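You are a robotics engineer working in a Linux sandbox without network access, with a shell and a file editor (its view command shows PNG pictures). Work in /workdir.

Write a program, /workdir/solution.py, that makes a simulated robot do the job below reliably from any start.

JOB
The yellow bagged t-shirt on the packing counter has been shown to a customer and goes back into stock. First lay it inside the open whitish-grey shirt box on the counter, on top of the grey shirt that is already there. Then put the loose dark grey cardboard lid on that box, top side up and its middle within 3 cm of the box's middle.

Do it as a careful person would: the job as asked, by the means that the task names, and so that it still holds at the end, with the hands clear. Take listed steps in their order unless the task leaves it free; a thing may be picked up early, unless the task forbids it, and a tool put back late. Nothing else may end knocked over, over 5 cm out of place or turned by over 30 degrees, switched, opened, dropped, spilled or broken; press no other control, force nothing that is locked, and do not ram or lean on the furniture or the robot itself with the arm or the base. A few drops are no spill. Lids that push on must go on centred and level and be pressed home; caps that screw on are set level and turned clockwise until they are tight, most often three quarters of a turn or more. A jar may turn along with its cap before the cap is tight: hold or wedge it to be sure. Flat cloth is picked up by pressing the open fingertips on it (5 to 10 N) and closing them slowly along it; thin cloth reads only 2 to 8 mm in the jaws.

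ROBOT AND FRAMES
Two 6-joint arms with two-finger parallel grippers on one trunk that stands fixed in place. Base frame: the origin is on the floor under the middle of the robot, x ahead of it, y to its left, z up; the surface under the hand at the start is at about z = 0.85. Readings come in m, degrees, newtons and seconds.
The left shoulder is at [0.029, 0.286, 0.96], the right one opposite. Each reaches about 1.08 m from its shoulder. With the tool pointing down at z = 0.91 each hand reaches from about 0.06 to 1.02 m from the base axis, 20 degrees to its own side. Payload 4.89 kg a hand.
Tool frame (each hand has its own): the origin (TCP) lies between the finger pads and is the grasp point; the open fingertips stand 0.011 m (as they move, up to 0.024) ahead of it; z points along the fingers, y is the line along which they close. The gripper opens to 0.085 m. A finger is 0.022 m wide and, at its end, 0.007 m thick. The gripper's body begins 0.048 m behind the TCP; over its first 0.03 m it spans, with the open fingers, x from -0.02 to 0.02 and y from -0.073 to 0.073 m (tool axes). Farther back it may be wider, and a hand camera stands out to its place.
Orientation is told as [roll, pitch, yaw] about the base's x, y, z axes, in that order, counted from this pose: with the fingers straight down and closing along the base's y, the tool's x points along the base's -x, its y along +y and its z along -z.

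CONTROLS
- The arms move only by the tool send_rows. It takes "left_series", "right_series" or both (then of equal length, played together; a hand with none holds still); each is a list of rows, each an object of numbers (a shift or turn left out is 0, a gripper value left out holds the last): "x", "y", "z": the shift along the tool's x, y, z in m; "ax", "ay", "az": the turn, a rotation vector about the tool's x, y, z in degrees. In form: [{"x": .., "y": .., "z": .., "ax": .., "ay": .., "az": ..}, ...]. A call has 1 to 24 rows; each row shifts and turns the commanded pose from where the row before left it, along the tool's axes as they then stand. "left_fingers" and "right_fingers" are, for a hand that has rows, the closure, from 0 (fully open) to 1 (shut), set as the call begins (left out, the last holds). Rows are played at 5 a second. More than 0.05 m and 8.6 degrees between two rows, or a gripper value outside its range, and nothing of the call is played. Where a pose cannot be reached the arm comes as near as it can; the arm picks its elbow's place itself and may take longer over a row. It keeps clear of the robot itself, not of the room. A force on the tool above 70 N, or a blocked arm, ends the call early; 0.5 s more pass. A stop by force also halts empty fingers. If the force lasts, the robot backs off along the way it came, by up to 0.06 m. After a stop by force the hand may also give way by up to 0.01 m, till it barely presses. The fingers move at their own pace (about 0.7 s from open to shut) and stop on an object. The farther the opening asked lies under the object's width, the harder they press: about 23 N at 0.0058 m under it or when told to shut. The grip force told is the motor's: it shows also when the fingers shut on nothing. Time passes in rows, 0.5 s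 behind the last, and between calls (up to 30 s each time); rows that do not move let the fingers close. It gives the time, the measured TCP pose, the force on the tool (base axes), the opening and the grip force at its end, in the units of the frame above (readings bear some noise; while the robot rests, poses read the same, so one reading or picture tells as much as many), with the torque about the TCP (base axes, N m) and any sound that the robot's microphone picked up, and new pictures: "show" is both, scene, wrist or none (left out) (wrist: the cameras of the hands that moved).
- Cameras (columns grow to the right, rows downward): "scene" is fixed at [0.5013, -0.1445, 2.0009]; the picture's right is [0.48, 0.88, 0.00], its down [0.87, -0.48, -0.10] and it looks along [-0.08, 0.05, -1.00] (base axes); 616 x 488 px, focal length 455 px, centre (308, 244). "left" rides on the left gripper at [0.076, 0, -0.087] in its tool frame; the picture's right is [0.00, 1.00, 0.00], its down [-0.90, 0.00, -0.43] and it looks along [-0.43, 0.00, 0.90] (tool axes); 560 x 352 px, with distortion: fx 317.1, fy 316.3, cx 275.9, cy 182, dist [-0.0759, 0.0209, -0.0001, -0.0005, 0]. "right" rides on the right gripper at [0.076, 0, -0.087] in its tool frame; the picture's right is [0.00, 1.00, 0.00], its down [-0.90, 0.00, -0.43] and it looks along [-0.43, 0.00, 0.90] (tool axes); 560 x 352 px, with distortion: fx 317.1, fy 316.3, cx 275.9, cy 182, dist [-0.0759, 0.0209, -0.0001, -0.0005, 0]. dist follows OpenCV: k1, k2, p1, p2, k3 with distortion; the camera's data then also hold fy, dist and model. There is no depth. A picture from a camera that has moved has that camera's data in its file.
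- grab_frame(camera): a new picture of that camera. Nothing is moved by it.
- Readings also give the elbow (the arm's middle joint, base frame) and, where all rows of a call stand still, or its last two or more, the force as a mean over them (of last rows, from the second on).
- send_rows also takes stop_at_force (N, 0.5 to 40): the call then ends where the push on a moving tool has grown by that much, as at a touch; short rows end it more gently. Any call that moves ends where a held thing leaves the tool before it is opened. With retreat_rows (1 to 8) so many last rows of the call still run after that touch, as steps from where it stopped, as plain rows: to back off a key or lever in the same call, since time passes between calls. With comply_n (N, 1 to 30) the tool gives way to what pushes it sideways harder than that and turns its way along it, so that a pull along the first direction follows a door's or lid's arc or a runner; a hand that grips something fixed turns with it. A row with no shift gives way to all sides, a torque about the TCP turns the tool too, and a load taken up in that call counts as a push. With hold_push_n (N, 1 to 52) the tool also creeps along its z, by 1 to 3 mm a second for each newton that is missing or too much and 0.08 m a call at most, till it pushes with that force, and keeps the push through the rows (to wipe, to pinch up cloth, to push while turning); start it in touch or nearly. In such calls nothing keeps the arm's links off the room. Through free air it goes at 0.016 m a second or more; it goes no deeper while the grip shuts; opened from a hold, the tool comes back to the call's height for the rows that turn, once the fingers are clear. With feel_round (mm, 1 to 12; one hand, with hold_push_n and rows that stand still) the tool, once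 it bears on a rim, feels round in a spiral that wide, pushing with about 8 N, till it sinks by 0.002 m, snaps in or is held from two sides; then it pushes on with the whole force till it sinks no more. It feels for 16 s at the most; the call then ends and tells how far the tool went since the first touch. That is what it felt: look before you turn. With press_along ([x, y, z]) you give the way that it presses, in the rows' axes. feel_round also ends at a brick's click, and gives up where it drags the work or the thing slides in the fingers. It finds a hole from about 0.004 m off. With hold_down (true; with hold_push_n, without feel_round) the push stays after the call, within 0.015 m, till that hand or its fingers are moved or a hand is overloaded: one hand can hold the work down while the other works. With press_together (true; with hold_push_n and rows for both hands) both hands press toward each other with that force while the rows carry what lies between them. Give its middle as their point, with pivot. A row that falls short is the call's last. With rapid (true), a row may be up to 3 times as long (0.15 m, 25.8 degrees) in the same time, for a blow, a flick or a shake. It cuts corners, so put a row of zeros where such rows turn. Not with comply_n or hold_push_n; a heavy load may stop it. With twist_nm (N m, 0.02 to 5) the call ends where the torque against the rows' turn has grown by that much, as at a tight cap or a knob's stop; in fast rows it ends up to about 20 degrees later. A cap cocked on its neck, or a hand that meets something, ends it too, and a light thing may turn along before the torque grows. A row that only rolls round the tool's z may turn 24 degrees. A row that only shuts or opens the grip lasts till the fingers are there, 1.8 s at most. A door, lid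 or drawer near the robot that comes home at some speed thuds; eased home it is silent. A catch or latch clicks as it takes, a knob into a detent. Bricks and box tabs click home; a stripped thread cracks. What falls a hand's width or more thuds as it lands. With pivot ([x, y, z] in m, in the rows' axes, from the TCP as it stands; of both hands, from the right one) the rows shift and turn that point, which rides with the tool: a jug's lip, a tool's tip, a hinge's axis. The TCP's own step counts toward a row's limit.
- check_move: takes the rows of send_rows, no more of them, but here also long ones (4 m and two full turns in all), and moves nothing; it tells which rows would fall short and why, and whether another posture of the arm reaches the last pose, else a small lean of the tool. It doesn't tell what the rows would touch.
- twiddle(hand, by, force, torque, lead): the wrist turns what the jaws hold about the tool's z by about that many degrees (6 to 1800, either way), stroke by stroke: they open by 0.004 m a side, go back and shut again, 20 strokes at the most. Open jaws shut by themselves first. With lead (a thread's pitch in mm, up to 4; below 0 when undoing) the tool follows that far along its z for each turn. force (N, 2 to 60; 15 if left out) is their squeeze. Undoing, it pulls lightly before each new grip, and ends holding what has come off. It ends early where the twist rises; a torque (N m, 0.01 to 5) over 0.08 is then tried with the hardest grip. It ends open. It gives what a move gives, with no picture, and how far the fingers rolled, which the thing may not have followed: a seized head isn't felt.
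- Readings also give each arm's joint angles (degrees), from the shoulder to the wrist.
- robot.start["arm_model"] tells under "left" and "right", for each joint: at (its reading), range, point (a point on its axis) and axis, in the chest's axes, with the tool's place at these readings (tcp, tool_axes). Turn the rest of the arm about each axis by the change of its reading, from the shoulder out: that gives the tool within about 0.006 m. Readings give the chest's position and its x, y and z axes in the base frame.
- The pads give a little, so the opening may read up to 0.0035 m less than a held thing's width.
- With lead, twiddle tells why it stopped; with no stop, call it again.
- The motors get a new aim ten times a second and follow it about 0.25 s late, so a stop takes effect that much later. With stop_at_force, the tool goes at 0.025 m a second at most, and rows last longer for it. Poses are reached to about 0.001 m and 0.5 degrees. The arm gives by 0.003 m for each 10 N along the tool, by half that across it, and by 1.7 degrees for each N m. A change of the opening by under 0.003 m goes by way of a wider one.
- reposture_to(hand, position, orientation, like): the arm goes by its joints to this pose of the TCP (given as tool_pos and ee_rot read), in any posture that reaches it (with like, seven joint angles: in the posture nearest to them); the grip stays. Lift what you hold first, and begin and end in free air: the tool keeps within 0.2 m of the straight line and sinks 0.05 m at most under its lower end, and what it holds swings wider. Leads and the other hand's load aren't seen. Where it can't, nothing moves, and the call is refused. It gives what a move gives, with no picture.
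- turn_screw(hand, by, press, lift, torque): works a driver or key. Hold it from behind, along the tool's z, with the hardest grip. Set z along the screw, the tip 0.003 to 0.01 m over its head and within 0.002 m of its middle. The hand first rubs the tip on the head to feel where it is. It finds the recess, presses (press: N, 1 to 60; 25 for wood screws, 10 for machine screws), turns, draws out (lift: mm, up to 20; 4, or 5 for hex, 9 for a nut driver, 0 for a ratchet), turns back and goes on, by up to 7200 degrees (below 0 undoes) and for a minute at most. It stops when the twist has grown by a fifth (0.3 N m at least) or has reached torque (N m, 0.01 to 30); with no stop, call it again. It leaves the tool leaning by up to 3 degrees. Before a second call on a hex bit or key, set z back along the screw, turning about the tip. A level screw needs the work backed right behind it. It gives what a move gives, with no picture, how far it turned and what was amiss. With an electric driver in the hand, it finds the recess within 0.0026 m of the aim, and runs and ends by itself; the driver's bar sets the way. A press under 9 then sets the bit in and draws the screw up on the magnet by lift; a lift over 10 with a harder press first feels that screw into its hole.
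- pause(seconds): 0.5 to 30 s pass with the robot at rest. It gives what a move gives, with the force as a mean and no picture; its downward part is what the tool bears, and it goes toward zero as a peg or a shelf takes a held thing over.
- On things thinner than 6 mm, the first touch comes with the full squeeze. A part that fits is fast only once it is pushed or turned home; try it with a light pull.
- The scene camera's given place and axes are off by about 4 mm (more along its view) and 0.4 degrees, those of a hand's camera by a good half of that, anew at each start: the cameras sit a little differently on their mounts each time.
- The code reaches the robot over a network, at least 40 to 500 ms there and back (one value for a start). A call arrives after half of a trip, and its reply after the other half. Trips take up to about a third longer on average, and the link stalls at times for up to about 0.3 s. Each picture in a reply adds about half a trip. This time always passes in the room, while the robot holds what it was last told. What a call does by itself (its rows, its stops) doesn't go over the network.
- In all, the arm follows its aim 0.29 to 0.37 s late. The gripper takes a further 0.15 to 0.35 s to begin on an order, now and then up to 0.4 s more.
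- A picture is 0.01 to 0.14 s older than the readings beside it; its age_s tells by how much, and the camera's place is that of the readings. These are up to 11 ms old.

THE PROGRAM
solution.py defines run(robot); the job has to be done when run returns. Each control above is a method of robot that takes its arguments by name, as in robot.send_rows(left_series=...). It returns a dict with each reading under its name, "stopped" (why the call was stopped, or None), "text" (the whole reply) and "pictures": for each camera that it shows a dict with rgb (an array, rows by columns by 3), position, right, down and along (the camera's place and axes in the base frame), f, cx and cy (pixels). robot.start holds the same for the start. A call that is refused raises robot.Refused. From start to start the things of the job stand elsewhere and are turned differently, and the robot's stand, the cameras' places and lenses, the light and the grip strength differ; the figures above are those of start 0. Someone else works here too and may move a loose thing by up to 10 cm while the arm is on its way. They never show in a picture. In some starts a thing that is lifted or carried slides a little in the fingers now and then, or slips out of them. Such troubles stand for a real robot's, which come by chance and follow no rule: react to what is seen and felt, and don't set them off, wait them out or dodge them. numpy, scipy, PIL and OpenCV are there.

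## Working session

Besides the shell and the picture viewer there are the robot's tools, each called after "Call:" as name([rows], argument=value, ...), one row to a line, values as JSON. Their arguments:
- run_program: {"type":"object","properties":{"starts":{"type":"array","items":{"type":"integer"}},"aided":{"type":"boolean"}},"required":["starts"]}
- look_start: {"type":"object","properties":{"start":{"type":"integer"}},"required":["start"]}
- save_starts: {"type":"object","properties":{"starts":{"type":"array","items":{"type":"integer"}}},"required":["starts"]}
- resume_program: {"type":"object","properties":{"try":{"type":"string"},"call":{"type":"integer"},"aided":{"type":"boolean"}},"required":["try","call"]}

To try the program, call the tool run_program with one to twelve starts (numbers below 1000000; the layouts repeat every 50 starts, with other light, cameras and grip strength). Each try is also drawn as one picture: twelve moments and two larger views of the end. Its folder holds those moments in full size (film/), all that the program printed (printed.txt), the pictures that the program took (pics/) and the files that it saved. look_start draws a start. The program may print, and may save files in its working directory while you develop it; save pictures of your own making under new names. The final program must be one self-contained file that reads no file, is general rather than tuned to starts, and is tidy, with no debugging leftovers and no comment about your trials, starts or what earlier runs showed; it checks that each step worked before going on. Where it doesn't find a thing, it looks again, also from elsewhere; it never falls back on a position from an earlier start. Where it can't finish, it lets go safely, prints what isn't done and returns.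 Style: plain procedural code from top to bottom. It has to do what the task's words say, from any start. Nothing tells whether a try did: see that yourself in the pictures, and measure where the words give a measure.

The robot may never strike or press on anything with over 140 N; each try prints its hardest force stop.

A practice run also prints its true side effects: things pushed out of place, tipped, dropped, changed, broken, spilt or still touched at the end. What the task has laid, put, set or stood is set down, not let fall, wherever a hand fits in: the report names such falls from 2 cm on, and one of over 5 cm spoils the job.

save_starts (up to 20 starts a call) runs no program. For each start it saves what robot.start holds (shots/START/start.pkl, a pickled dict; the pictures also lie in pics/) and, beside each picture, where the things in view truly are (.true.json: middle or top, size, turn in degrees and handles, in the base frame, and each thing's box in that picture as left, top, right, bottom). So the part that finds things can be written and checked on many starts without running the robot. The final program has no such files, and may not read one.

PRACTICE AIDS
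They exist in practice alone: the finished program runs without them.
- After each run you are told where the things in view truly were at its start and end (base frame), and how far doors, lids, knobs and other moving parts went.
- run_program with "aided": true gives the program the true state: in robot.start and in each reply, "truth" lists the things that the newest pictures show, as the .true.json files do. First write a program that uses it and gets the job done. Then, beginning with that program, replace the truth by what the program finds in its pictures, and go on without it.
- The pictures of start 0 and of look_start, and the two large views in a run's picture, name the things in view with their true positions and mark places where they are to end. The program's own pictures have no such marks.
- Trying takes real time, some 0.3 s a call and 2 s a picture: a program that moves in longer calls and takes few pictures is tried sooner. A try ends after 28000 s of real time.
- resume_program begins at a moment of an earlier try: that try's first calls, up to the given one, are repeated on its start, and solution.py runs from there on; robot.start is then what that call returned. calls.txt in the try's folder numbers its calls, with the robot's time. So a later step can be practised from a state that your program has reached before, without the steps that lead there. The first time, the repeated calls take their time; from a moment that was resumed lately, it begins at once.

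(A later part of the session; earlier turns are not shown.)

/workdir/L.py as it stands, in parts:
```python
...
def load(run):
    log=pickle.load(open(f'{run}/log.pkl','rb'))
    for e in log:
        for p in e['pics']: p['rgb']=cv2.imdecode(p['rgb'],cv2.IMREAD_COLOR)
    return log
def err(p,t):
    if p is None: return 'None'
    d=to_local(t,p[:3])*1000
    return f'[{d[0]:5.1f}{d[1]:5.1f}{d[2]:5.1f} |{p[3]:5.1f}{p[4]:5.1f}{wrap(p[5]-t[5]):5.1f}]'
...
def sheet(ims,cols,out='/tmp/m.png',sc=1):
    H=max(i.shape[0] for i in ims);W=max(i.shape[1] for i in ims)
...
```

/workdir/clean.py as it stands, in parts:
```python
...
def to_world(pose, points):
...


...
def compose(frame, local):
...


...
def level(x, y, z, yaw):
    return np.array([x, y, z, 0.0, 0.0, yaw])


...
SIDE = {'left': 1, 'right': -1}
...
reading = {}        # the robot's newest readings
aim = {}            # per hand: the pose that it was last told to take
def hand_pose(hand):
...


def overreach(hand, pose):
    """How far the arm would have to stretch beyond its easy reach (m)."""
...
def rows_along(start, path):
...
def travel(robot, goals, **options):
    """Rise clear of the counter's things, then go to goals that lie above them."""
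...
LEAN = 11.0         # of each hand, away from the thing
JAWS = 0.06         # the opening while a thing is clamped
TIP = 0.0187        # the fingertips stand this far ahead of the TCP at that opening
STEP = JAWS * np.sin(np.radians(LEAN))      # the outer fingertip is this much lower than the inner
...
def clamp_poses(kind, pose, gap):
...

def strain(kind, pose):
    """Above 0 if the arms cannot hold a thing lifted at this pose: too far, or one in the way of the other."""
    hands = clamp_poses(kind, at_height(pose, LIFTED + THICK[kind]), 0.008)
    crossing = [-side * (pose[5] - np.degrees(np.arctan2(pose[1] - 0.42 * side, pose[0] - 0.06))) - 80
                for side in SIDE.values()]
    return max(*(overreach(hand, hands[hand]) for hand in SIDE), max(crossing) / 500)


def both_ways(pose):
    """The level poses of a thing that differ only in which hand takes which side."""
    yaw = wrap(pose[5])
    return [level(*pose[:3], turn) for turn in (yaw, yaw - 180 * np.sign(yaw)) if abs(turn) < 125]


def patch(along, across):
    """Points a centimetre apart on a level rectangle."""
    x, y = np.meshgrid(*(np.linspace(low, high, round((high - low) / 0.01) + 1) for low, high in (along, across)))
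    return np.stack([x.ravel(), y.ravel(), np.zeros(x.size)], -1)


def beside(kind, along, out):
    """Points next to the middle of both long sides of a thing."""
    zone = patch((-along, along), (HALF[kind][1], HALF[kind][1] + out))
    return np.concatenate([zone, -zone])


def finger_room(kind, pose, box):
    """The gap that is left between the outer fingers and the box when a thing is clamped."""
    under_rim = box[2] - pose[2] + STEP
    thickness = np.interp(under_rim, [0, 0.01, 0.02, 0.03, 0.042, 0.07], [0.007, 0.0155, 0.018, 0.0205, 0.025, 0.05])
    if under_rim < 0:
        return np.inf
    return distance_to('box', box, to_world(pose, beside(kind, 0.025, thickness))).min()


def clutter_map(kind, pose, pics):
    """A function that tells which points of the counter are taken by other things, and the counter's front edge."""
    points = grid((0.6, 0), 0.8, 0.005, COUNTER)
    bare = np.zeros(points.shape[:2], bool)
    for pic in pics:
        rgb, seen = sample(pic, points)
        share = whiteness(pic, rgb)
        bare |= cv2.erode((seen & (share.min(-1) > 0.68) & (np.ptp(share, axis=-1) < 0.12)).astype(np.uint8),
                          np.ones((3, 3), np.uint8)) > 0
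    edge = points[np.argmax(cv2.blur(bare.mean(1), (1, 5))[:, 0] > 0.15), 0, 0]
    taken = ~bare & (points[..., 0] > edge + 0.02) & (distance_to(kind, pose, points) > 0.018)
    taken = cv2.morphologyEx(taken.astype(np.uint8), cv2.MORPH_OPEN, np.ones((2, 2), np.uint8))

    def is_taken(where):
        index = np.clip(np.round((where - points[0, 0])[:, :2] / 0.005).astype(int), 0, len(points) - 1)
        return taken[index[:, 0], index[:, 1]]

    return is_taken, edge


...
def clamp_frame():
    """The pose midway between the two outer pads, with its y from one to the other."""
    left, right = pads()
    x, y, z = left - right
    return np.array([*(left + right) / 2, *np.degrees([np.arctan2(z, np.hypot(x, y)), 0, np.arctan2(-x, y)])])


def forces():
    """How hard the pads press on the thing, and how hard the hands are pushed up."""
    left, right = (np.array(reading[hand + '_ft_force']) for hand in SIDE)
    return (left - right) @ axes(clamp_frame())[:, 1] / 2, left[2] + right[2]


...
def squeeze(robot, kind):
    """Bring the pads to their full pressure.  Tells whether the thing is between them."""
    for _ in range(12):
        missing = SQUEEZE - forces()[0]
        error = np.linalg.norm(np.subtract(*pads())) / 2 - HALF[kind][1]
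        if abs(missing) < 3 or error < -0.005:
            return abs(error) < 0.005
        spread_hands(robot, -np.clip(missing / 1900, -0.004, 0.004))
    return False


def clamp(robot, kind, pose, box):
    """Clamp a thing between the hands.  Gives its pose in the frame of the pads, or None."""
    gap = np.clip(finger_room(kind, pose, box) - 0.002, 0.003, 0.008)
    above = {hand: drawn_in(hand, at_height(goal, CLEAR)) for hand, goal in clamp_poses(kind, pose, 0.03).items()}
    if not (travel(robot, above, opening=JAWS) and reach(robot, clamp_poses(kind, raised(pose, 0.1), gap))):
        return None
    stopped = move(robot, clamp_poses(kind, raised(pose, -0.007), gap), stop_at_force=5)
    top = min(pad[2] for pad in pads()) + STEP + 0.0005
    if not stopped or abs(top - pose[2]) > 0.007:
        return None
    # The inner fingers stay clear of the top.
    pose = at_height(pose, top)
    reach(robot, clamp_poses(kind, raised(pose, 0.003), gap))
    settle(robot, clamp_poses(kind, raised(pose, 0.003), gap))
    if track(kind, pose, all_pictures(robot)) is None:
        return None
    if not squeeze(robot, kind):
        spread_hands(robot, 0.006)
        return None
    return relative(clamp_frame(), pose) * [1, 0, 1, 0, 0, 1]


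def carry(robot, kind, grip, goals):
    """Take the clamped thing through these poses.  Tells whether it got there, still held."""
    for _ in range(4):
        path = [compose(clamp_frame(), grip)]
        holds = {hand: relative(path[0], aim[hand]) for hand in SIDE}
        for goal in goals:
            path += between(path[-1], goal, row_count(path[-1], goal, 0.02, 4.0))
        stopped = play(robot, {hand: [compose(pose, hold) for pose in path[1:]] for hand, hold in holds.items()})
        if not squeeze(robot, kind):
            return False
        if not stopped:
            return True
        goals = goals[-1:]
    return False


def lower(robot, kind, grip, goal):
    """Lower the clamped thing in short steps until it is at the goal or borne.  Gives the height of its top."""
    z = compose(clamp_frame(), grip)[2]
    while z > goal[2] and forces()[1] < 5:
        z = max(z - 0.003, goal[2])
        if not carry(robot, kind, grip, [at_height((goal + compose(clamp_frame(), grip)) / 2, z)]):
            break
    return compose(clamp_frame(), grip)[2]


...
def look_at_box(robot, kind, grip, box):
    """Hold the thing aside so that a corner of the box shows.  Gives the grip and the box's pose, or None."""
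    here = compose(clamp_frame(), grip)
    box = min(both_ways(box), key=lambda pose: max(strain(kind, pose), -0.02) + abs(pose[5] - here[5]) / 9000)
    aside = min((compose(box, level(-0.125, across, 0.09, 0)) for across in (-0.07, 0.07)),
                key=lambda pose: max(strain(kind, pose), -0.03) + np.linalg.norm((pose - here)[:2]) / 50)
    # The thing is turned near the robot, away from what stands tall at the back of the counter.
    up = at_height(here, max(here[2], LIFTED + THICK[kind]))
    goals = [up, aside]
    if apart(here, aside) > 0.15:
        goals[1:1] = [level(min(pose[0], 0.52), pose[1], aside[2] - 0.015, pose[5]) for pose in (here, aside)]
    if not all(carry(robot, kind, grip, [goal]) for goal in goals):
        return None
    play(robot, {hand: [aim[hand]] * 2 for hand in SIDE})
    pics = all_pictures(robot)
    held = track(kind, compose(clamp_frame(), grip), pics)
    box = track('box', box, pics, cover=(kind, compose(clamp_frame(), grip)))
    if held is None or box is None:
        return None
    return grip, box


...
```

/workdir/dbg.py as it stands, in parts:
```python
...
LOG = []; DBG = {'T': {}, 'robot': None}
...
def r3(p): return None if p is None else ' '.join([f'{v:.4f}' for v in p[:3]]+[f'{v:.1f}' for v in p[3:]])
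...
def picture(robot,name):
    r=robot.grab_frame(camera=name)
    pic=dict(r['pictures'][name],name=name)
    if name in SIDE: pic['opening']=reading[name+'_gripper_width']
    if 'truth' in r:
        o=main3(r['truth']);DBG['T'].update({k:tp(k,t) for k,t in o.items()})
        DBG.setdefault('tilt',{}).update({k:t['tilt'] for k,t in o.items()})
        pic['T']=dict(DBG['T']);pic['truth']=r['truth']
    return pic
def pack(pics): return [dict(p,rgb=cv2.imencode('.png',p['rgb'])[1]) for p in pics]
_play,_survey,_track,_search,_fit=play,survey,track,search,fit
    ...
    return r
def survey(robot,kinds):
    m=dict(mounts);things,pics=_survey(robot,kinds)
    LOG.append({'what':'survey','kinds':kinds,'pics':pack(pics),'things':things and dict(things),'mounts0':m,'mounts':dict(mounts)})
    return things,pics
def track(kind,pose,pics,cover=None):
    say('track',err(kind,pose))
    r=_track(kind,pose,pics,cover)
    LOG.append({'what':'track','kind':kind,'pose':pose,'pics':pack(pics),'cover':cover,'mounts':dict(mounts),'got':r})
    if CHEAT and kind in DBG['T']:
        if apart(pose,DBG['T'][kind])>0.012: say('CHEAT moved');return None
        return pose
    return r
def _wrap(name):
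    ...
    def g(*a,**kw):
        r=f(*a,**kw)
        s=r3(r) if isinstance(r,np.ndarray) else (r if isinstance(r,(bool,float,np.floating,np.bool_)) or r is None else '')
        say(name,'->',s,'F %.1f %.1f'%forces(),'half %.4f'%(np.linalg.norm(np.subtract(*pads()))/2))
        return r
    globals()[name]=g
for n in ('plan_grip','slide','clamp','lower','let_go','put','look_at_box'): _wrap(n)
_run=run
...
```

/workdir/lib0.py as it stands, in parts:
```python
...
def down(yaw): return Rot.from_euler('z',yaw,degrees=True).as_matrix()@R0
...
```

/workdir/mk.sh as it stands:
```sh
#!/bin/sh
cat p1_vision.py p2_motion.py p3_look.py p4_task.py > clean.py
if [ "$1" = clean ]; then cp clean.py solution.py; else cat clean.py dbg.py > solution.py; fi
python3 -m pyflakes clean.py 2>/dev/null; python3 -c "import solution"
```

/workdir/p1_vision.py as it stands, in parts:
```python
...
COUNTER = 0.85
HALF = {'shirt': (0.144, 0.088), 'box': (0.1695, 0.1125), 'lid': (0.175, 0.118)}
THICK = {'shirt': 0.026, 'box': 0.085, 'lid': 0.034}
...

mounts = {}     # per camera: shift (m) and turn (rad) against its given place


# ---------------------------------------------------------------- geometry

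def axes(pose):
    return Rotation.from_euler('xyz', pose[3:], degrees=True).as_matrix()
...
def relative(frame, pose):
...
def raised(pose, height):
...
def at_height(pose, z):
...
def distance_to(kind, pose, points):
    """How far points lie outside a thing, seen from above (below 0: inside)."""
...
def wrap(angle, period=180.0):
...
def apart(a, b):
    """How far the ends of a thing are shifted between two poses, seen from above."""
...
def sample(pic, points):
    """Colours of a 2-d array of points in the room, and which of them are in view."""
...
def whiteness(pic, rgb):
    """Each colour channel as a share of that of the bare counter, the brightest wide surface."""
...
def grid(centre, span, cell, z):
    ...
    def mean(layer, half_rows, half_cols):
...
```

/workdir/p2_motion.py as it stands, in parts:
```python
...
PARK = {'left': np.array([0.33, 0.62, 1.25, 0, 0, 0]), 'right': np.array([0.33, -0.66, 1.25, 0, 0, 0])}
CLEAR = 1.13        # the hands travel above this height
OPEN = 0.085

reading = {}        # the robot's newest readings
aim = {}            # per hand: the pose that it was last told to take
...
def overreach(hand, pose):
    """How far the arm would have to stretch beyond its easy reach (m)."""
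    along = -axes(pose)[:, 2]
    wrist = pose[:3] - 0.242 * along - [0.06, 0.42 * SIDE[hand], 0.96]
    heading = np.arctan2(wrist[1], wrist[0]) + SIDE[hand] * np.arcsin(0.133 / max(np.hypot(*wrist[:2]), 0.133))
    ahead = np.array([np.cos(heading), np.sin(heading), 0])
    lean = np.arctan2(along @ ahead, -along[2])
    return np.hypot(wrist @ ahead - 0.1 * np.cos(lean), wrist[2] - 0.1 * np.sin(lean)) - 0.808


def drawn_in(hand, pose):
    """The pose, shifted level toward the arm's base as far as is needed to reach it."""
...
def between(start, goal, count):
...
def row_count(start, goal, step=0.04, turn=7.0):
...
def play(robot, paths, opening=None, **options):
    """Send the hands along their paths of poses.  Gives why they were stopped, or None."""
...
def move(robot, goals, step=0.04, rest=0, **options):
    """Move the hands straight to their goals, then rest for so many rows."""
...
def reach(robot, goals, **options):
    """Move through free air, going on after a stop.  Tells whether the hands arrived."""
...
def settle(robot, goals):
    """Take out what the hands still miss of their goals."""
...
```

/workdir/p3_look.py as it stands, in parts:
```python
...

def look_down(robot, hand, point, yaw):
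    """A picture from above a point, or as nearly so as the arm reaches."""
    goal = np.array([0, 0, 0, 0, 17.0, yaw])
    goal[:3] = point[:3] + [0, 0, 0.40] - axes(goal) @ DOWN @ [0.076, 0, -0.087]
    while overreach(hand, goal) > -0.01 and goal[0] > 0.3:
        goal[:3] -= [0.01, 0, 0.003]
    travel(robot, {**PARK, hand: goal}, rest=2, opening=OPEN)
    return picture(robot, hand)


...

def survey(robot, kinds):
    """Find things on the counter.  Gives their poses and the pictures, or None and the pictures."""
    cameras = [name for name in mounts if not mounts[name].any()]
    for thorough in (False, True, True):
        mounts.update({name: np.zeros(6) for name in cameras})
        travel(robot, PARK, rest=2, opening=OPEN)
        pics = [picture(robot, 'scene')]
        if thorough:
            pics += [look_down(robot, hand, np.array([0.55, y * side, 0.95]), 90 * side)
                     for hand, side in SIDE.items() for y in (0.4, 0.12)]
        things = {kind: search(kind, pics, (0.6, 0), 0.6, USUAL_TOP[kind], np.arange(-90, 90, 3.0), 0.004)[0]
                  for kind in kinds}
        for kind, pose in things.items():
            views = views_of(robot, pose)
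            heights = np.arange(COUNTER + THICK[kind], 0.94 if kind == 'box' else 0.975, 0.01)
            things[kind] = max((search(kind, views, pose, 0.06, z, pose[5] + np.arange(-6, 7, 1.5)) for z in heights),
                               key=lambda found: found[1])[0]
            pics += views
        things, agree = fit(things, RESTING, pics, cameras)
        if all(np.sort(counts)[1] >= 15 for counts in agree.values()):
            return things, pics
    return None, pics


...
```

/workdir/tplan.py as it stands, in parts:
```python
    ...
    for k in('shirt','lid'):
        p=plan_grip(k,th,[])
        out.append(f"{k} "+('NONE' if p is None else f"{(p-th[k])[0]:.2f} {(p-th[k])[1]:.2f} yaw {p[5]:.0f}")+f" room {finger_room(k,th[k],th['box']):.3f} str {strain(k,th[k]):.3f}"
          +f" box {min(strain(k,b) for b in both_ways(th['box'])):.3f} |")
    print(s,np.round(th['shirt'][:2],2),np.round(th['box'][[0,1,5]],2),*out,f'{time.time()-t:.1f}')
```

```bash
cd /workdir && cat > t_guard.py <<'EOF'

import re
def cps(pose,skew,half=0.079):
    out={}
    for hand,side in SIDE.items():
        local=np.array([0,0,0,-side*LEAN,side*skew,0.])
        local[:3]=[0,side*half,-STEP]-to_world(local,[0,side*JAWS/2,-TIP])
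        out[hand]=compose(pose,local)
    return out
def run(robot):
    reading.update(robot.start)
    aim.update({hand: hand_pose(hand) for hand in SIDE})
    travel(robot, clamp_poses('shirt',level(0.45,0.1,1.13,0),0.0),opening=JAWS)
    for sign,skew in ((-1,-12),(-1,-16),(1,12)):
      for z in (0.88,):
        for x in (0.42,0.52,0.62):
            out=[]
            for y in (0.1,0.2,0.3,0.4):
                yaws=[0,30*sign]+list(sign*np.arange(60,126,3.))
                path=[cps(level(x,y,z,a),skew) for a in yaws]
                r=robot.check_move(**{h+'_series':rows_along(aim[h],[p[h] for p in path]) for h in SIDE})
                t=r['text'];m=re.findall(r'row (\d+): ([^;)]*)',t)
                if not m: out.append('  ok ');continue
                k,why=min((int(a),b) for a,b in m)
                head=np.degrees(np.arctan2(y+0.42*sign,x-0.06))
                w=[to_world(path[k-1][h],[0,0,.242]) for h in SIDE];d=w[0]-w[1];eff=np.degrees(np.arctan2(-d[0],d[1]))
                out.append(f"{yaws[k-1]:.0f}{'R' if 'joint' in why else 'G'}({eff-head:.0f},{max(overreach(h,path[k-1][h]) for h in SIDE):.3f})")
            print(sign,skew,x,*out)
EOF
cat clean.py t_guard.py > solution.py; python3 -c "
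from solution import *
for sk in (-12,12):
    c=cps(level(0.5,0.3,0.88,-90*np.sign(-sk)),sk)
    print(sk,{h:np.round(to_world(c[h],[0,0,.242]),3) for h in c})"
```

```text
-12 {'left': array([0.599, 0.354, 1.124]), 'right': array([0.401, 0.246, 1.124])}
12 {'left': array([0.401, 0.354, 1.124]), 'right': array([0.599, 0.246, 1.124])}
```

Call:
run_program(starts=[4])

```text
start 4: the program ran to its end; ended at 9 s after 38 calls; force stops 0; side effects: none; picture: runs/017_start4/film.png
truly, at the start (base frame, m): bagged t-shirt middle [0.576, 0.265, 0.863], turned 90.0 degrees; dark-lidded Brindleshaw shirt box top [0.653, -0.019, 0.853], turned -100.0 degrees; dark-lidded Brindleshaw shirt box lid middle [0.58, -0.37, 0.908], turned 90.0 degrees; dark-lidded Brindleshaw shirt box middle [0.653, -0.019, 0.892], turned -100.0 degrees; bagged t-shirt middle [0.653, -0.019, 0.867], turned -100.0 degrees; ink pad middle [0.803, -0.27, 0.858], turned -90.0 degrees; cash box key middle [0.756, -0.509, 0.886], turned to 0.0 degrees (shut 0.0, open 90.0); cash box lid middle [0.841, -0.51, 0.913], turned to -0.0 degrees (shut 0.0, open 105.0); cash box middle [0.84, -0.51, 0.88], turned 90.0 degrees; water bottle middle [0.9, 0.15, 0.956], turned -90.0 degrees; tumbler middle [0.9, 0.27, 0.896], turned -90.0 degrees
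truly, at the end (base frame, m): bagged t-shirt middle [0.576, 0.265, 0.863], turned 90.0 degrees; dark-lidded Brindleshaw shirt box top [0.653, -0.019, 0.853], turned -100.0 degrees; dark-lidded Brindleshaw shirt box lid middle [0.58, -0.37, 0.908], turned 90.0 degrees; dark-lidded Brindleshaw shirt box middle [0.653, -0.019, 0.892], turned -100.0 degrees; bagged t-shirt middle [0.653, -0.019, 0.867], turned -100.0 degrees
truly, parts that move: cash box key turns from 0 (shut) to 90 (open) degrees: 0 at the start, 0 to 0 on the way, 0 at the end; cash box lid turns from 0 (shut) to 105 (open) degrees: -0 at the start, -0 to -0 on the way, -0 at the end
-1 -12 0.42   ok  -123R(-63,-0.226) -120R(-73,-0.138) -117R(-85,-0.049)
-1 -12 0.52   ok    ok    ok  -120R(-89,-0.010)
-1 -12 0.62   ok    ok    ok  0R(31,0.046)
-1 -16 0.42   ok  -123R(-56,-0.244) -120R(-66,-0.156) -117R(-78,-0.067)
-1 -16 0.52   ok    ok    ok  -120R(-82,-0.028)
-1 -16 0.62   ok    ok    ok  0R(38,0.058)
1 12 0.42   ok    ok    ok  105R(10,0.022)
1 12 0.52   ok    ok  117R(31,0.020) 78R(-11,0.022)
1 12 0.62   ok  120R(43,0.021) 81R(0,0.018) 60R(-24,0.049)
```

```bash
cd /workdir && cat > /tmp/a.py <<'EOF'
import sys;sys.path.insert(0,'/workdir')
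from L import *
ims=[]
for run in ['runs/015_start13','runs/015_start7']:
    log=load(run)
    for e in log:
        if e['what']=='track':
            print(run,e['kind'],[p['name'] for p in e['pics']],err(e['pose'],e['pics'][0]['T'][e['kind']]),err(e['got'],e['pics'][0]['T'][e['kind']]))
            if run.endswith('13') and e['kind']!='box':
                ims+=[cv2.resize(p['rgb'],(420,300)) for p in e['pics']]
sheet(ims,3)
EOF
python3 /tmp/a.py
```

```text
runs/015_start13 shirt ['scene', 'left', 'right'] [  1.4 -0.7  0.0 |  0.0  0.0  0.0] [  1.9  0.6  0.1 | -0.1  0.9  0.1]
runs/015_start13 shirt ['scene', 'left', 'right'] [  0.0 -0.2 -0.6 | -0.1 -0.0 -0.2] [  1.1  0.3  0.1 | -0.1  2.9 -0.6]
runs/015_start13 box ['scene', 'left', 'right'] [ -0.7 -0.5  0.7 |  0.0  0.0  0.4] [ -1.4 -0.3  0.6 |  0.0 -0.0 -0.0]
runs/015_start13 lid ['scene', 'left', 'right'] [ -0.4  1.3  0.0 |  0.0  0.0  0.3] [  0.3  3.7  5.6 | -0.7  0.1  0.2]
runs/015_start13 lid ['scene', 'left', 'right'] [ -0.2 -0.1 -0.9 |  0.0 -0.0  0.5] [  0.3  0.8  0.5 | -0.6  1.6 -0.1]
runs/015_start13 box ['scene', 'left', 'right'] [ -0.4 -0.2  0.9 |  0.0  0.0  0.4] [  0.4 -0.2  1.3 |  0.0  0.0  0.3]
runs/015_start7 shirt ['scene', 'left', 'right'] [ -0.1 -0.7 -0.2 |  0.0  0.0  0.4] [  1.4  0.2 -1.0 | -0.1 -1.1  0.3]
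runs/015_start7 shirt ['scene', 'left', 'right'] [  0.7 -0.3 -0.9 | -0.5  0.0 -0.2] [  0.7  0.4 -2.9 | -0.4  3.6 -0.0]
runs/015_start7 box ['scene', 'left', 'right'] [  0.7  0.0  0.7 |  0.0  0.0  0.4] [  0.7  0.2  0.4 |  0.0 -0.0  0.3]
runs/015_start7 lid ['scene', 'left', 'right'] [  0.5  1.0 -0.2 |  0.0  0.0  0.5] [  0.6 -1.9  1.4 |  0.1 -3.4  0.1]
runs/015_start7 lid ['scene', 'left', 'right'] [ -0.2  0.1 -0.1 |  0.5 -0.0  0.1] [  1.8  1.4  0.8 |  0.5  2.0 -0.1]
runs/015_start7 box ['scene', 'left', 'right'] [  0.6 -0.3  0.5 |  0.0  0.0  0.2] [  0.7  0.0  0.5 | -0.0  0.0  0.2]
```

View /tmp/m.png

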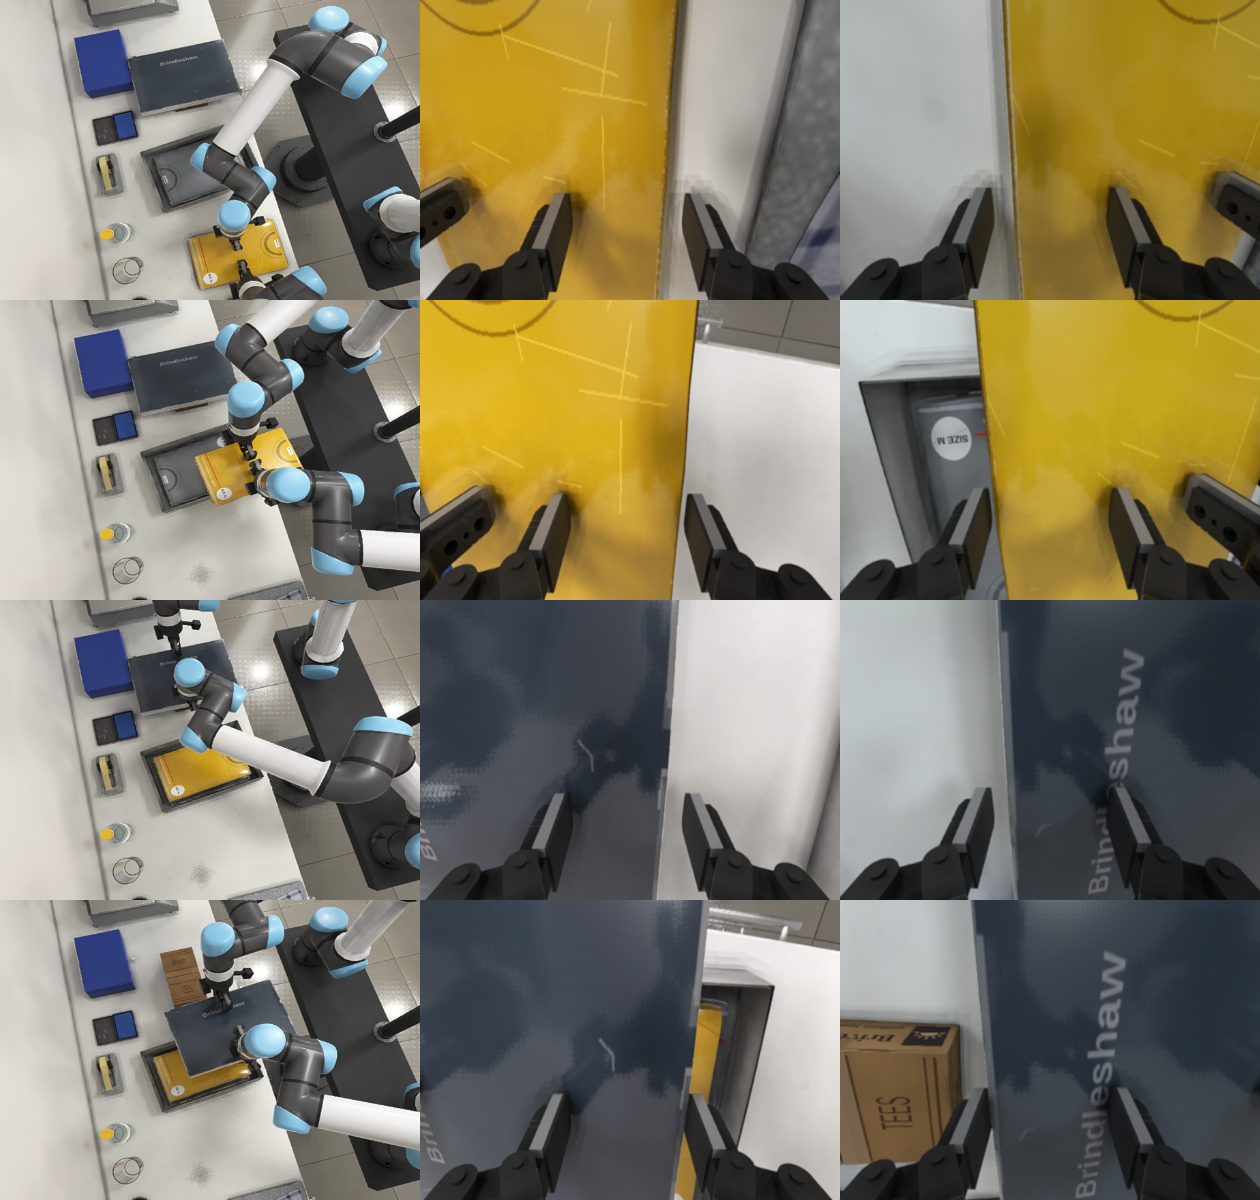

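```bash
cd /workdir && cp p4_task.py p4_old.py && cat > p4_task.py <<'EOF'


# ---------------------------------------------------------------- making room for the grip

LEAN = 11.0         # of each hand, away from the thing
SKEW = 12.0         # at a thing that lies crosswise, each hand is also tipped toward its own arm
JAWS = 0.06         # the opening while a thing is clamped
TIP = 0.0187        # the fingertips stand this far ahead of the TCP at that opening
SQUEEZE = 15.0      # N
LIFTED = 0.965      # a carried thing's underside is at this height


def pad_depth(skew):
    """How far the outer fingertip is under a thing's top when the inner one touches it."""
    return JAWS * np.sin(np.radians(LEAN)) - 0.011 * abs(np.sin(np.radians(skew)))


def clamp_poses(kind, pose, skew, gap):
    """The hands' poses with the inner fingertips on a thing and the outer ones a gap away from its sides."""
    hands = {}
    for hand, side in SIDE.items():
        local = np.array([0, 0, 0, -side * LEAN, side * skew, 0])
        local[:3] = [0, side * (HALF[kind][1] + gap), -pad_depth(skew)] - to_world(local, [0, side * JAWS / 2, -TIP])
        hands[hand] = compose(pose, local)
    return hands


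def strain(kind, pose, skew):
    """Above 0 if the arms cannot hold a thing lifted at this pose: too far, or one in the way of the other."""
    hands = clamp_poses(kind, at_height(pose, LIFTED + THICK[kind]), skew, 0.008)
    x, y, _ = to_world(hands['left'], [0, 0, WRIST]) - to_world(hands['right'], [0, 0, WRIST])
    crossing = [side * np.degrees(np.arctan2(pose[1] - 0.42 * side, pose[0] - 0.06) - np.arctan2(-x, y))
                - 60 - 1.5 * abs(skew) for side in SIDE.values()]
    return max(*(overreach(hand, hands[hand]) for hand in SIDE), max(crossing) / 500)


def both_ways(pose):
    """The level poses of a thing that differ only in which hand takes which side."""
    yaw = wrap(pose[5])
    return [level(*pose[:3], turn) for turn in (yaw, yaw - 180 * np.sign(yaw)) if abs(turn) < 112]


def patch(along, across):
    """Points a centimetre apart on a level rectangle."""
    x, y = np.meshgrid(*(np.linspace(low, high, round((high - low) / 0.01) + 1) for low, high in (along, across)))
    return np.stack([x.ravel(), y.ravel(), np.zeros(x.size)], -1)


def beside(kind, along, out):
    """Points next to the middle of both long sides of a thing."""
    zone = patch((-along, along), (HALF[kind][1], HALF[kind][1] + out))
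    return np.concatenate([zone, -zone])


def finger_room(kind, pose, box):
    """The gap that is left between the outer fingers and the box when a thing is clamped."""
    under_rim = box[2] - pose[2] + pad_depth(0)
    if under_rim < 0 or distance_to('box', box, pose[:3]) < 0:
        return np.inf
    thickness = np.interp(under_rim, [0, 0.01, 0.02, 0.03, 0.042, 0.07], [0.007, 0.0155, 0.018, 0.0205, 0.025, 0.05])
    return distance_to('box', box, to_world(pose, beside(kind, 0.025, thickness))).min()


def clutter_map(kind, pose, pics):
    """A function that tells which points of the counter are taken by other things, and the counter's front edge."""
    points = grid((0.6, 0), 0.8, 0.005, COUNTER)
    bare = np.zeros(points.shape[:2], bool)
    for pic in pics:
        rgb, seen = sample(pic, points)
        share = whiteness(pic, rgb)
        bare |= cv2.erode((seen & (share.min(-1) > 0.68) & (np.ptp(share, axis=-1) < 0.12)).astype(np.uint8),
                          np.ones((3, 3), np.uint8)) > 0
    edge = points[np.argmax(cv2.blur(bare.mean(1), (1, 5))[:, 0] > 0.15), 0, 0]
    taken = ~bare & (points[..., 0] > edge + 0.02) & (distance_to(kind, pose, points) > 0.018)
    taken = cv2.morphologyEx(taken.astype(np.uint8), cv2.MORPH_OPEN, np.ones((2, 2), np.uint8))

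    def is_taken(where):
        index = np.clip(np.round((where - points[0, 0])[:, :2] / 0.005).astype(int), 0, len(points) - 1)
        return taken[index[:, 0], index[:, 1]]

    return is_taken, edge


def plan_grip(kind, things, pics):
    """Where to clamp a thing (where it lies, or else the best place to slide it to), and with what skew."""
    start, box = things[kind], things['box']
    is_taken, edge = clutter_map(kind, start, pics)
    length, width = HALF[kind]
    body, tips, hands = patch((-length, length), (-width, width)), beside(kind, 0.02, 0.02), beside(kind, 0.06, 0.07)
    low = start[2] < COUNTER + 0.05
    grips = [(pose, skew) for pose in both_ways(start) for skew in (0, SKEW * np.sign(pose[5]))]
    best, least = None, np.inf
    for shift in sorted(patch((-0.25, 0.25), (-0.2, 0.2)), key=np.linalg.norm):
        slid = np.linalg.norm(shift) > 0.001
        effort = np.linalg.norm(shift) + 0.05 * slid
        if effort >= least:
            break
        for pose, skew in grips:
            pose = pose + [*shift, 0, 0, 0]
            if (finger_room(kind, pose, box) < 0.005 + 0.008 * slid or strain(kind, pose, skew) > -0.008 * slid
                    or (slid and pose[0] < edge + 0.07)):
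                continue
            cost = effort + 0.14 * bool(skew) + low * (2 * is_taken(to_world(pose, tips)).mean()
                                                       + 0.3 * is_taken(to_world(pose, hands)).mean())
            if slid:
                swept = to_world(pose, body) - np.linspace(0, 1, 6)[:-1, None, None] * shift
                if distance_to('box', box, swept).min() < min(0.01, distance_to('box', box, swept[0] - shift).min()):
                    continue
                cost += 0.02 * max(is_taken(points).sum() for points in swept)
            if cost < least:
                best, least = (pose, skew), cost
    if best is None:
        raise Stuck(f'there is no room to take hold of the {kind}')
    return best


def slide(robot, kind, start, goal):
    """Slide a thing under the shut fingertips of one hand."""
    hand = 'left' if start[1] > 0 else 'right'
    touch = level(*start[:2], start[2] + 0.024, wrap(start[5]))
    if not travel(robot, {**PARK, hand: drawn_in(hand, at_height(touch, CLEAR))}, opening=0):
        return
    reach(robot, {hand: raised(touch, 0.1)})
    stopped = move(robot, {hand: raised(touch, -0.008)}, stop_at_force=5)
    if not stopped or abs(hand_pose(hand)[2] - touch[2]) > 0.008:
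        return
    if track(kind, start, pictures(robot, 'scene', hand)) is None:
        return
    play(robot, {hand: [aim[hand]] * 4}, hold_push_n=8)
    move(robot, {hand: aim[hand] + [*(goal - start)[:2], 0, 0, 0, 0]}, step=0.008, hold_push_n=8)
    aim[hand] = hand_pose(hand)


# ---------------------------------------------------------------- clamping and carrying

def pads():
    return [to_world(hand_pose(hand), [0, side * reading[hand + '_gripper_width'] / 2, -TIP])
            for hand, side in SIDE.items()]


def clamp_frame():
    """The pose midway between the two outer pads, with its y from one to the other."""
    left, right = pads()
    x, y, z = left - right
    roll, yaw = np.degrees([np.arctan2(z, np.hypot(x, y)), np.arctan2(-x, y)])
    return np.array([*(left + right) / 2, roll, np.mean([hand_pose(hand)[4] for hand in SIDE]), yaw])


def forces():
    """How hard the pads press on the thing, and how hard the hands are pushed up."""
    left, right = (np.array(reading[hand + '_ft_force']) for hand in SIDE)
    return (left - right) @ axes(clamp_frame())[:, 1] / 2, left[2] + right[2]


def spread_hands(robot, by):
    across = np.array([*axes(clamp_frame())[:, 1], 0, 0, 0])
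    reach(robot, {hand: aim[hand] + side * by * across for hand, side in SIDE.items()}, step=0.002, rest=1)


def squeeze(robot, kind):
    """Bring the pads to their full pressure.  Tells whether the thing is between them."""
    for _ in range(12):
        missing = SQUEEZE - forces()[0]
        error = np.linalg.norm(np.subtract(*pads())) / 2 - HALF[kind][1]
        if abs(missing) < 3 or error < -0.005:
            return abs(error) < 0.005
        spread_hands(robot, -np.clip(missing / 1900, -0.004, 0.004))
    return False


def let_go(robot, gap=0.001):
    """Ease the pads off the thing, then draw each hand back along its own lean."""
    spread_hands(robot, max(forces()[0], 0) / 1650 + gap)
    reach(robot, {hand: compose(aim[hand], level(0, 0, 0.05, 0)) for hand in SIDE}, step=0.006)


def clamp(robot, kind, pose, skew, box):
    """Clamp a thing between the hands.  Gives its pose in the frame of the pads, or None."""
    gap = np.clip(finger_room(kind, pose, box) - 0.002, 0.003, 0.008)
    above = {hand: drawn_in(hand, at_height(goal, CLEAR)) for hand, goal in clamp_poses(kind, pose, skew, 0.03).items()}
    if not (travel(robot, above, opening=JAWS) and reach(robot, clamp_poses(kind, raised(pose, 0.1), skew, gap))):
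        return None
    stopped = move(robot, clamp_poses(kind, raised(pose, -0.007), skew, gap), stop_at_force=5)
    top = min(pad[2] for pad in pads()) + pad_depth(skew) + 0.0005
    if not stopped or abs(top - pose[2]) > 0.007:
        return None
    # The inner fingers stay clear of the top.
    pose = at_height(pose, top)
    hovering = clamp_poses(kind, raised(pose, 0.003), skew, gap)
    reach(robot, hovering)
    settle(robot, hovering)
    if track(kind, pose, pictures(robot, 'scene', *SIDE)) is None:
        return None
    if not squeeze(robot, kind):
        let_go(robot)
        return None
    return relative(clamp_frame(), pose) * [1, 0, 1, 0, 0, 1]


def carry(robot, kind, grip, *goals):
    """Take the clamped thing through these poses.  Tells whether it got there, still held."""
    for goal in goals:
        for _ in range(4):
            here = compose(clamp_frame(), grip)
            path = between(here, goal, row_count(here, goal, 0.02, 4.0))
            stopped = play(robot, {hand: [compose(pose, relative(here, aim[hand])) for pose in path] for hand in SIDE})
            if not squeeze(robot, kind):
                return False
            if not stopped:
                break
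        else:
            return False
    return True


def ferry(robot, kind, grip, goal):
    """Lift the clamped thing and take it to the goal.  Tells whether it got there, still held."""
    here = compose(clamp_frame(), grip)
    height = max(here[2], LIFTED + THICK[kind])
    stops = [level(*here[:2], height, here[5]), goal]
    if apart(here, goal) > 0.15:
        # It is turned near the robot, away from what stands tall at the back of the counter.
        stops[1:1] = [level(min(pose[0], 0.52), pose[1], height + 0.015, pose[5]) for pose in (here, goal)]
    return carry(robot, kind, grip, *stops)


def lower(robot, kind, grip, goal):
    """Lower the clamped thing in short steps until it is at the goal or borne.  Gives the height of its top."""
    z = compose(clamp_frame(), grip)[2]
    while z > goal[2] and forces()[1] < 5:
        z = max(z - 0.003, goal[2])
        if not carry(robot, kind, grip, at_height((goal + compose(clamp_frame(), grip)) / 2, z)):
            break
    return compose(clamp_frame(), grip)[2]


# ---------------------------------------------------------------- the job

GOAL_TOP = {'shirt': 0.913, 'lid': 0.938}
NUDGES = ((0, 0), (0.003, 0), (-0.003, 0), (0, 0.002), (0, -0.002), (0.006, 0), (-0.006, 0))
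TRIES = 7


def look_at_box(robot, kind, grip, skew, box):
    """Hold the thing aside so that a corner of the box shows.  Gives the grip and the box's pose, or None."""
    here = compose(clamp_frame(), grip)
    box = min(both_ways(box), key=lambda pose: max(strain(kind, pose, skew), -0.02) + abs(pose[5] - here[5]) / 9000)
    aside = min((compose(box, level(-0.125, across, 0.09, 0)) for across in (-0.07, 0.07)),
                key=lambda pose: max(strain(kind, pose, skew), -0.03) + np.linalg.norm((pose - here)[:2]) / 50)
    if not ferry(robot, kind, grip, aside):
        return None
    play(robot, {hand: [aim[hand]] * 2 for hand in SIDE})
    pics = pictures(robot, 'scene', *SIDE)
    held = track(kind, compose(clamp_frame(), grip), pics)
    box = track('box', box, pics, cover=(kind, compose(clamp_frame(), grip)))
    if held is None or box is None:
        return None
    return grip, box


def set_in(robot, kind, grip, box):
    """Lower the clamped thing into or onto the box, a little aside if it catches.  Tells whether it is down."""
    goal = level(*box[:2], GOAL_TOP[kind], box[5])
    if not ferry(robot, kind, grip, at_height(goal, LIFTED + THICK[kind])):
        return False
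    for along, across in NUDGES:
        target = compose(goal, level(along, across, -0.003 * (kind == 'lid'), 0))
        if not carry(robot, kind, grip, at_height(target, box[2] + THICK[kind] + 0.012)):
            return False
        if lower(robot, kind, grip, target) < goal[2] + 0.006:
            return True
    return False


def put(robot, kind, things, pics):
    """Take a thing to its place at the box or, if it cannot be clamped where it lies, slide it first."""
    start, box = things[kind], things['box']
    if kind == 'shirt' and distance_to('box', box, start[:3]) < 0:
        slide(robot, kind, start, box)
        return
    pose, skew = plan_grip(kind, things, pics)
    if apart(pose, start) > 0.001:
        slide(robot, kind, start, pose)
        return
    grip = clamp(robot, kind, pose, skew, box)
    if grip is None:
        return
    seen = look_at_box(robot, kind, grip, skew, box)
    if seen is not None:
        grip, things['box'] = seen
    if seen is None or not set_in(robot, kind, grip, things['box']):
        # It goes back to where it lay, for a new look at everything.
        if squeeze(robot, kind) and ferry(robot, kind, grip, at_height(pose, LIFTED + THICK[kind])):
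            carry(robot, kind, grip, raised(pose, 0.015))
            lower(robot, kind, grip, pose)
    let_go(robot, 0.001 if kind == 'shirt' else 0.004)


def in_place(kind, things):
    """Whether the shirt lies flat inside the box, or the lid sits down on it."""
    off = relative(things['box'], things[kind])
    corners = to_world(off, np.array([[1, 1, 0], [1, -1, 0], [-1, 1, 0], [-1, -1, 0]]) * [*HALF[kind], 0])
    if kind == 'shirt':
        return np.all(np.abs(corners[:, :2]) < HALF['box']) and off[2] < -0.014
    return np.hypot(*off[:2]) < 0.015 and abs(wrap(off[5])) < 4 and off[2] < 0.012


def pack_shirt(robot):
    """Gives the poses of all things, and pictures of them, once the shirt is seen to be in the box."""
    for _ in range(TRIES):
        things, pics = survey(robot, 'shirt', 'box', 'lid')
        if in_place('shirt', things):
            return things, pics
        put(robot, 'shirt', things, pics)
    raise Stuck('the shirt could not be brought into the box')


def close_box(robot, things, pics):
    for _ in range(TRIES):
        put(robot, 'lid', things, pics)
        found, pics = survey(robot, 'lid')
        things.update(found)
        if in_place('lid', things):
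            return
        if distance_to('box', things['box'], things['lid'][:3]) > 0.1:
            things, pics = survey(robot, 'box', 'lid')
    raise Stuck('the lid could not be seated')


def run(robot):
    reading.update(robot.start)
    aim.update({hand: hand_pose(hand) for hand in SIDE})
    mounts.update({name: np.zeros(6) for name in ('scene', *SIDE)})
    undone = 'the shirt is not known to be in the box, and the lid is not on'
    try:
        things, pics = pack_shirt(robot)
        undone = 'the shirt is in the box, but the lid is not known to be on'
        close_box(robot, things, pics)
        print('Done: the shirt is in the box and the lid is on.')
    except (Stuck, robot.Refused) as reason:
        print(f'Not done: {undone} ({reason}).')
    travel(robot, PARK)
EOF
python3 - <<'EOF'
import re
s=open('/workdir/p2_motion.py').read()
s=s.replace("OPEN = 0.085\n","OPEN = 0.085\nWRIST = 0.242       # the wrist is this far behind the TCP\n").replace("pose[:3] - 0.242 * along","pose[:3] - WRIST * along")
open('/workdir/p2_motion.py','w').write(s)
s=open('/workdir/p1_vision.py').read()
s=s.replace("""mounts = {}     # per camera: shift (m) and turn (rad) against its given place
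""","""mounts = {}     # per camera: shift (m) and turn (rad) against its given place


class Stuck(Exception):
    \"\"\"The job cannot go on.\"\"\"
""")
open('/workdir/p1_vision.py','w').write(s)
s=open('/workdir/p3_look.py').read()
s=s.replace('''def look_down(''','''def pictures(robot, *names):
    return [picture(robot, name) for name in names]


def look_down(''')
s=s.replace('def survey(robot, kinds):\n    """Find things on the counter.  Gives their poses and the pictures, or None and the pictures."""','def survey(robot, *kinds):\n    """Find things on the counter.  Gives their poses and the pictures."""')
s=s.replace("    return None, pics\n","    raise Stuck('not all of these were found: ' + ', '.join(kinds))\n")
open('/workdir/p3_look.py','w').write(s)
s=open('/workdir/dbg.py').read()
s=s.replace("def survey(robot,kinds):\n    m=dict(mounts);things,pics=_survey(robot,kinds)","def survey(robot,*kinds):\n    m=dict(mounts);things,pics=_survey(robot,*kinds)")
s=s.replace("s=r3(r) if isinstance(r,np.ndarray) else","s=r3(r[0])+f' skew {r[1]}' if name=='plan_grip' else r3(r) if isinstance(r,np.ndarray) else")
s=s.replace("'put','look_at_box')","'put','look_at_box','set_in','in_place')")
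open('/workdir/dbg.py','w').write(s)
s=open('/workdir/tplan.py').read()
s=s.replace("        p=plan_grip(k,th,[])\n","        try: p,sk=plan_grip(k,th,[])\n        except Stuck: p,sk=None,0\n").replace("yaw {p[5]:.0f}\"","yaw {p[5]:.0f} sk {sk}\"").replace("strain(k,th[k])","strain(k,th[k],0)").replace("strain(k,b)","strain(k,b,sk)")
s=s.replace("np.round(th['box'][[0,1,5]],2),","").replace("    print(s,","    if 'sk 0' not in out[0] or '0.00 0.00' not in out[0] or '0.00 0.00' not in out[1] or th['box'][5]**2>900: print(s,")
open('/workdir/tplan.py','w').write(s)
EOF
./mk.sh && python3 tplan.py
```

```text
0 [0.45 0.29] shirt 0.03 0.01 yaw -1 sk 0 room 0.002 str -0.156 box -0.036 | lid 0.00 0.00 yaw 0 sk 0 room 0.037 str -0.068 box -0.036 | 0.3
1 [0.46 0.32] shirt -0.01 0.01 yaw 5 sk 0 room 0.003 str -0.124 box -0.166 | lid 0.00 0.00 yaw 0 sk 0 room 0.103 str -0.105 box -0.166 | 0.1
2 [0.43 0.36] shirt 0.00 0.00 yaw 86 sk 12.0 room 0.154 str 0.045 box -0.189 | lid 0.00 0.00 yaw 0 sk 0 room 0.071 str -0.141 box -0.201 | 2.0
3 [0.54 0.28] shirt -0.07 0.00 yaw 0 sk 0 room -0.015 str -0.109 box -0.159 | lid 0.00 0.00 yaw 0 sk 0 room 0.135 str -0.039 box -0.159 | 1.1
5 [0.6  0.23] shirt 0.00 0.04 yaw -4 sk 0 room -0.023 str -0.109 box -0.195 | lid 0.00 0.00 yaw 0 sk 0 room 0.071 str -0.105 box -0.195 | 0.1
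7 [0.61 0.31] shirt 0.00 0.00 yaw -85 sk -12.0 room 0.211 str 0.027 box -0.190 | lid 0.00 0.00 yaw 0 sk 0 room 0.019 str -0.105 box -0.204 | 2.1
10 [0.65 0.3 ] shirt 0.00 0.00 yaw -95 sk -12.0 room 0.186 str 0.135 box -0.210 | lid 0.00 0.00 yaw 0 sk 0 room 0.042 str -0.105 box -0.185 | 3.2
12 [0.6  0.27] shirt -0.02 -0.02 yaw 51 sk 0 room 0.092 str 0.015 box -0.187 | lid 0.00 0.00 yaw 0 sk 0 room 0.031 str -0.075 box -0.187 | 0.2
16 [0.68 0.37] shirt -0.06 -0.02 yaw 1 sk 0 room 0.021 str 0.040 box -0.159 | lid 0.00 0.00 yaw 0 sk 0 room 0.043 str -0.109 box -0.159 | 0.3
21 [0.73 0.28] shirt -0.04 -0.04 yaw 15 sk 0 room 0.056 str 0.042 box -0.174 | lid 0.00 0.00 yaw 0 sk 0 room 0.019 str -0.043 box -0.174 | 0.4
22 [0.58 0.41] shirt -0.01 -0.02 yaw 3 sk 0 room 0.081 str 0.011 box -0.179 | lid 0.00 0.00 yaw 0 sk 0 room 0.094 str -0.109 box -0.187 | 0.1
25 [0.6  0.22] shirt 0.00 0.03 yaw -9 sk 0 room -0.012 str -0.121 box -0.169 | lid 0.00 0.00 yaw 0 sk 0 room 0.103 str -0.008 box -0.177 | 0.1
26 [0.64 0.27] shirt -0.10 -0.02 yaw 62 sk 0 room 0.113 str 0.069 box -0.192 | lid 0.00 0.00 yaw 0 sk 0 room 0.032 str -0.105 box -0.192 | 1.7
28 [0.67 0.37] shirt -0.03 -0.04 yaw -1 sk 0 room 0.168 str 0.034 box -0.194 | lid 0.00 0.00 yaw 0 sk 0 room 0.019 str -0.043 box -0.194 | 0.4
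32 [0.65 0.19] shirt 0.00 0.00 yaw 1 sk 0 room 0.058 str -0.097 box -0.160 | lid 0.00 -0.02 yaw 0 sk 0 room 0.002 str -0.039 box -0.173 | 0.1
36 [0.42 0.33] shirt 0.00 0.00 yaw -86 sk -12.0 room 0.175 str 0.025 box -0.175 | lid 0.00 0.00 yaw 0 sk 0 room 0.091 str -0.105 box -0.180 | 2.4
39 [0.67 0.36] shirt -0.03 -0.04 yaw 2 sk 0 room 0.084 str 0.036 box -0.068 | lid 0.00 0.00 yaw 0 sk 0 room 0.020 str -0.075 box -0.068 | 0.4
```

```bash
cd /workdir && python3 - <<'EOF'
s=open('/workdir/dbg.py').read()
old=s[s.index("def survey(robot,*kinds):"):s.index("def track(")]
new='''def survey(robot,*kinds):
    m=dict(mounts);DBG['pics']=[];things=None
    try: things,pics=_survey(robot,*kinds)
    finally: LOG.append({'what':'survey','kinds':kinds,'pics':pack(DBG['pics']),'things':things and dict(things),'mounts0':m,'mounts':dict(mounts)})
    return things,pics
'''
s=s.replace(old,new).replace("        pic['T']=dict(DBG['T']);pic['truth']=r['truth']\n","        pic['T']=dict(DBG['T']);pic['truth']=r['truth']\n    DBG.setdefault('pics',[]).append(pic)\n")
open('/workdir/dbg.py','w').write(s)
EOF
./mk.sh
```

```text
(no output)
```

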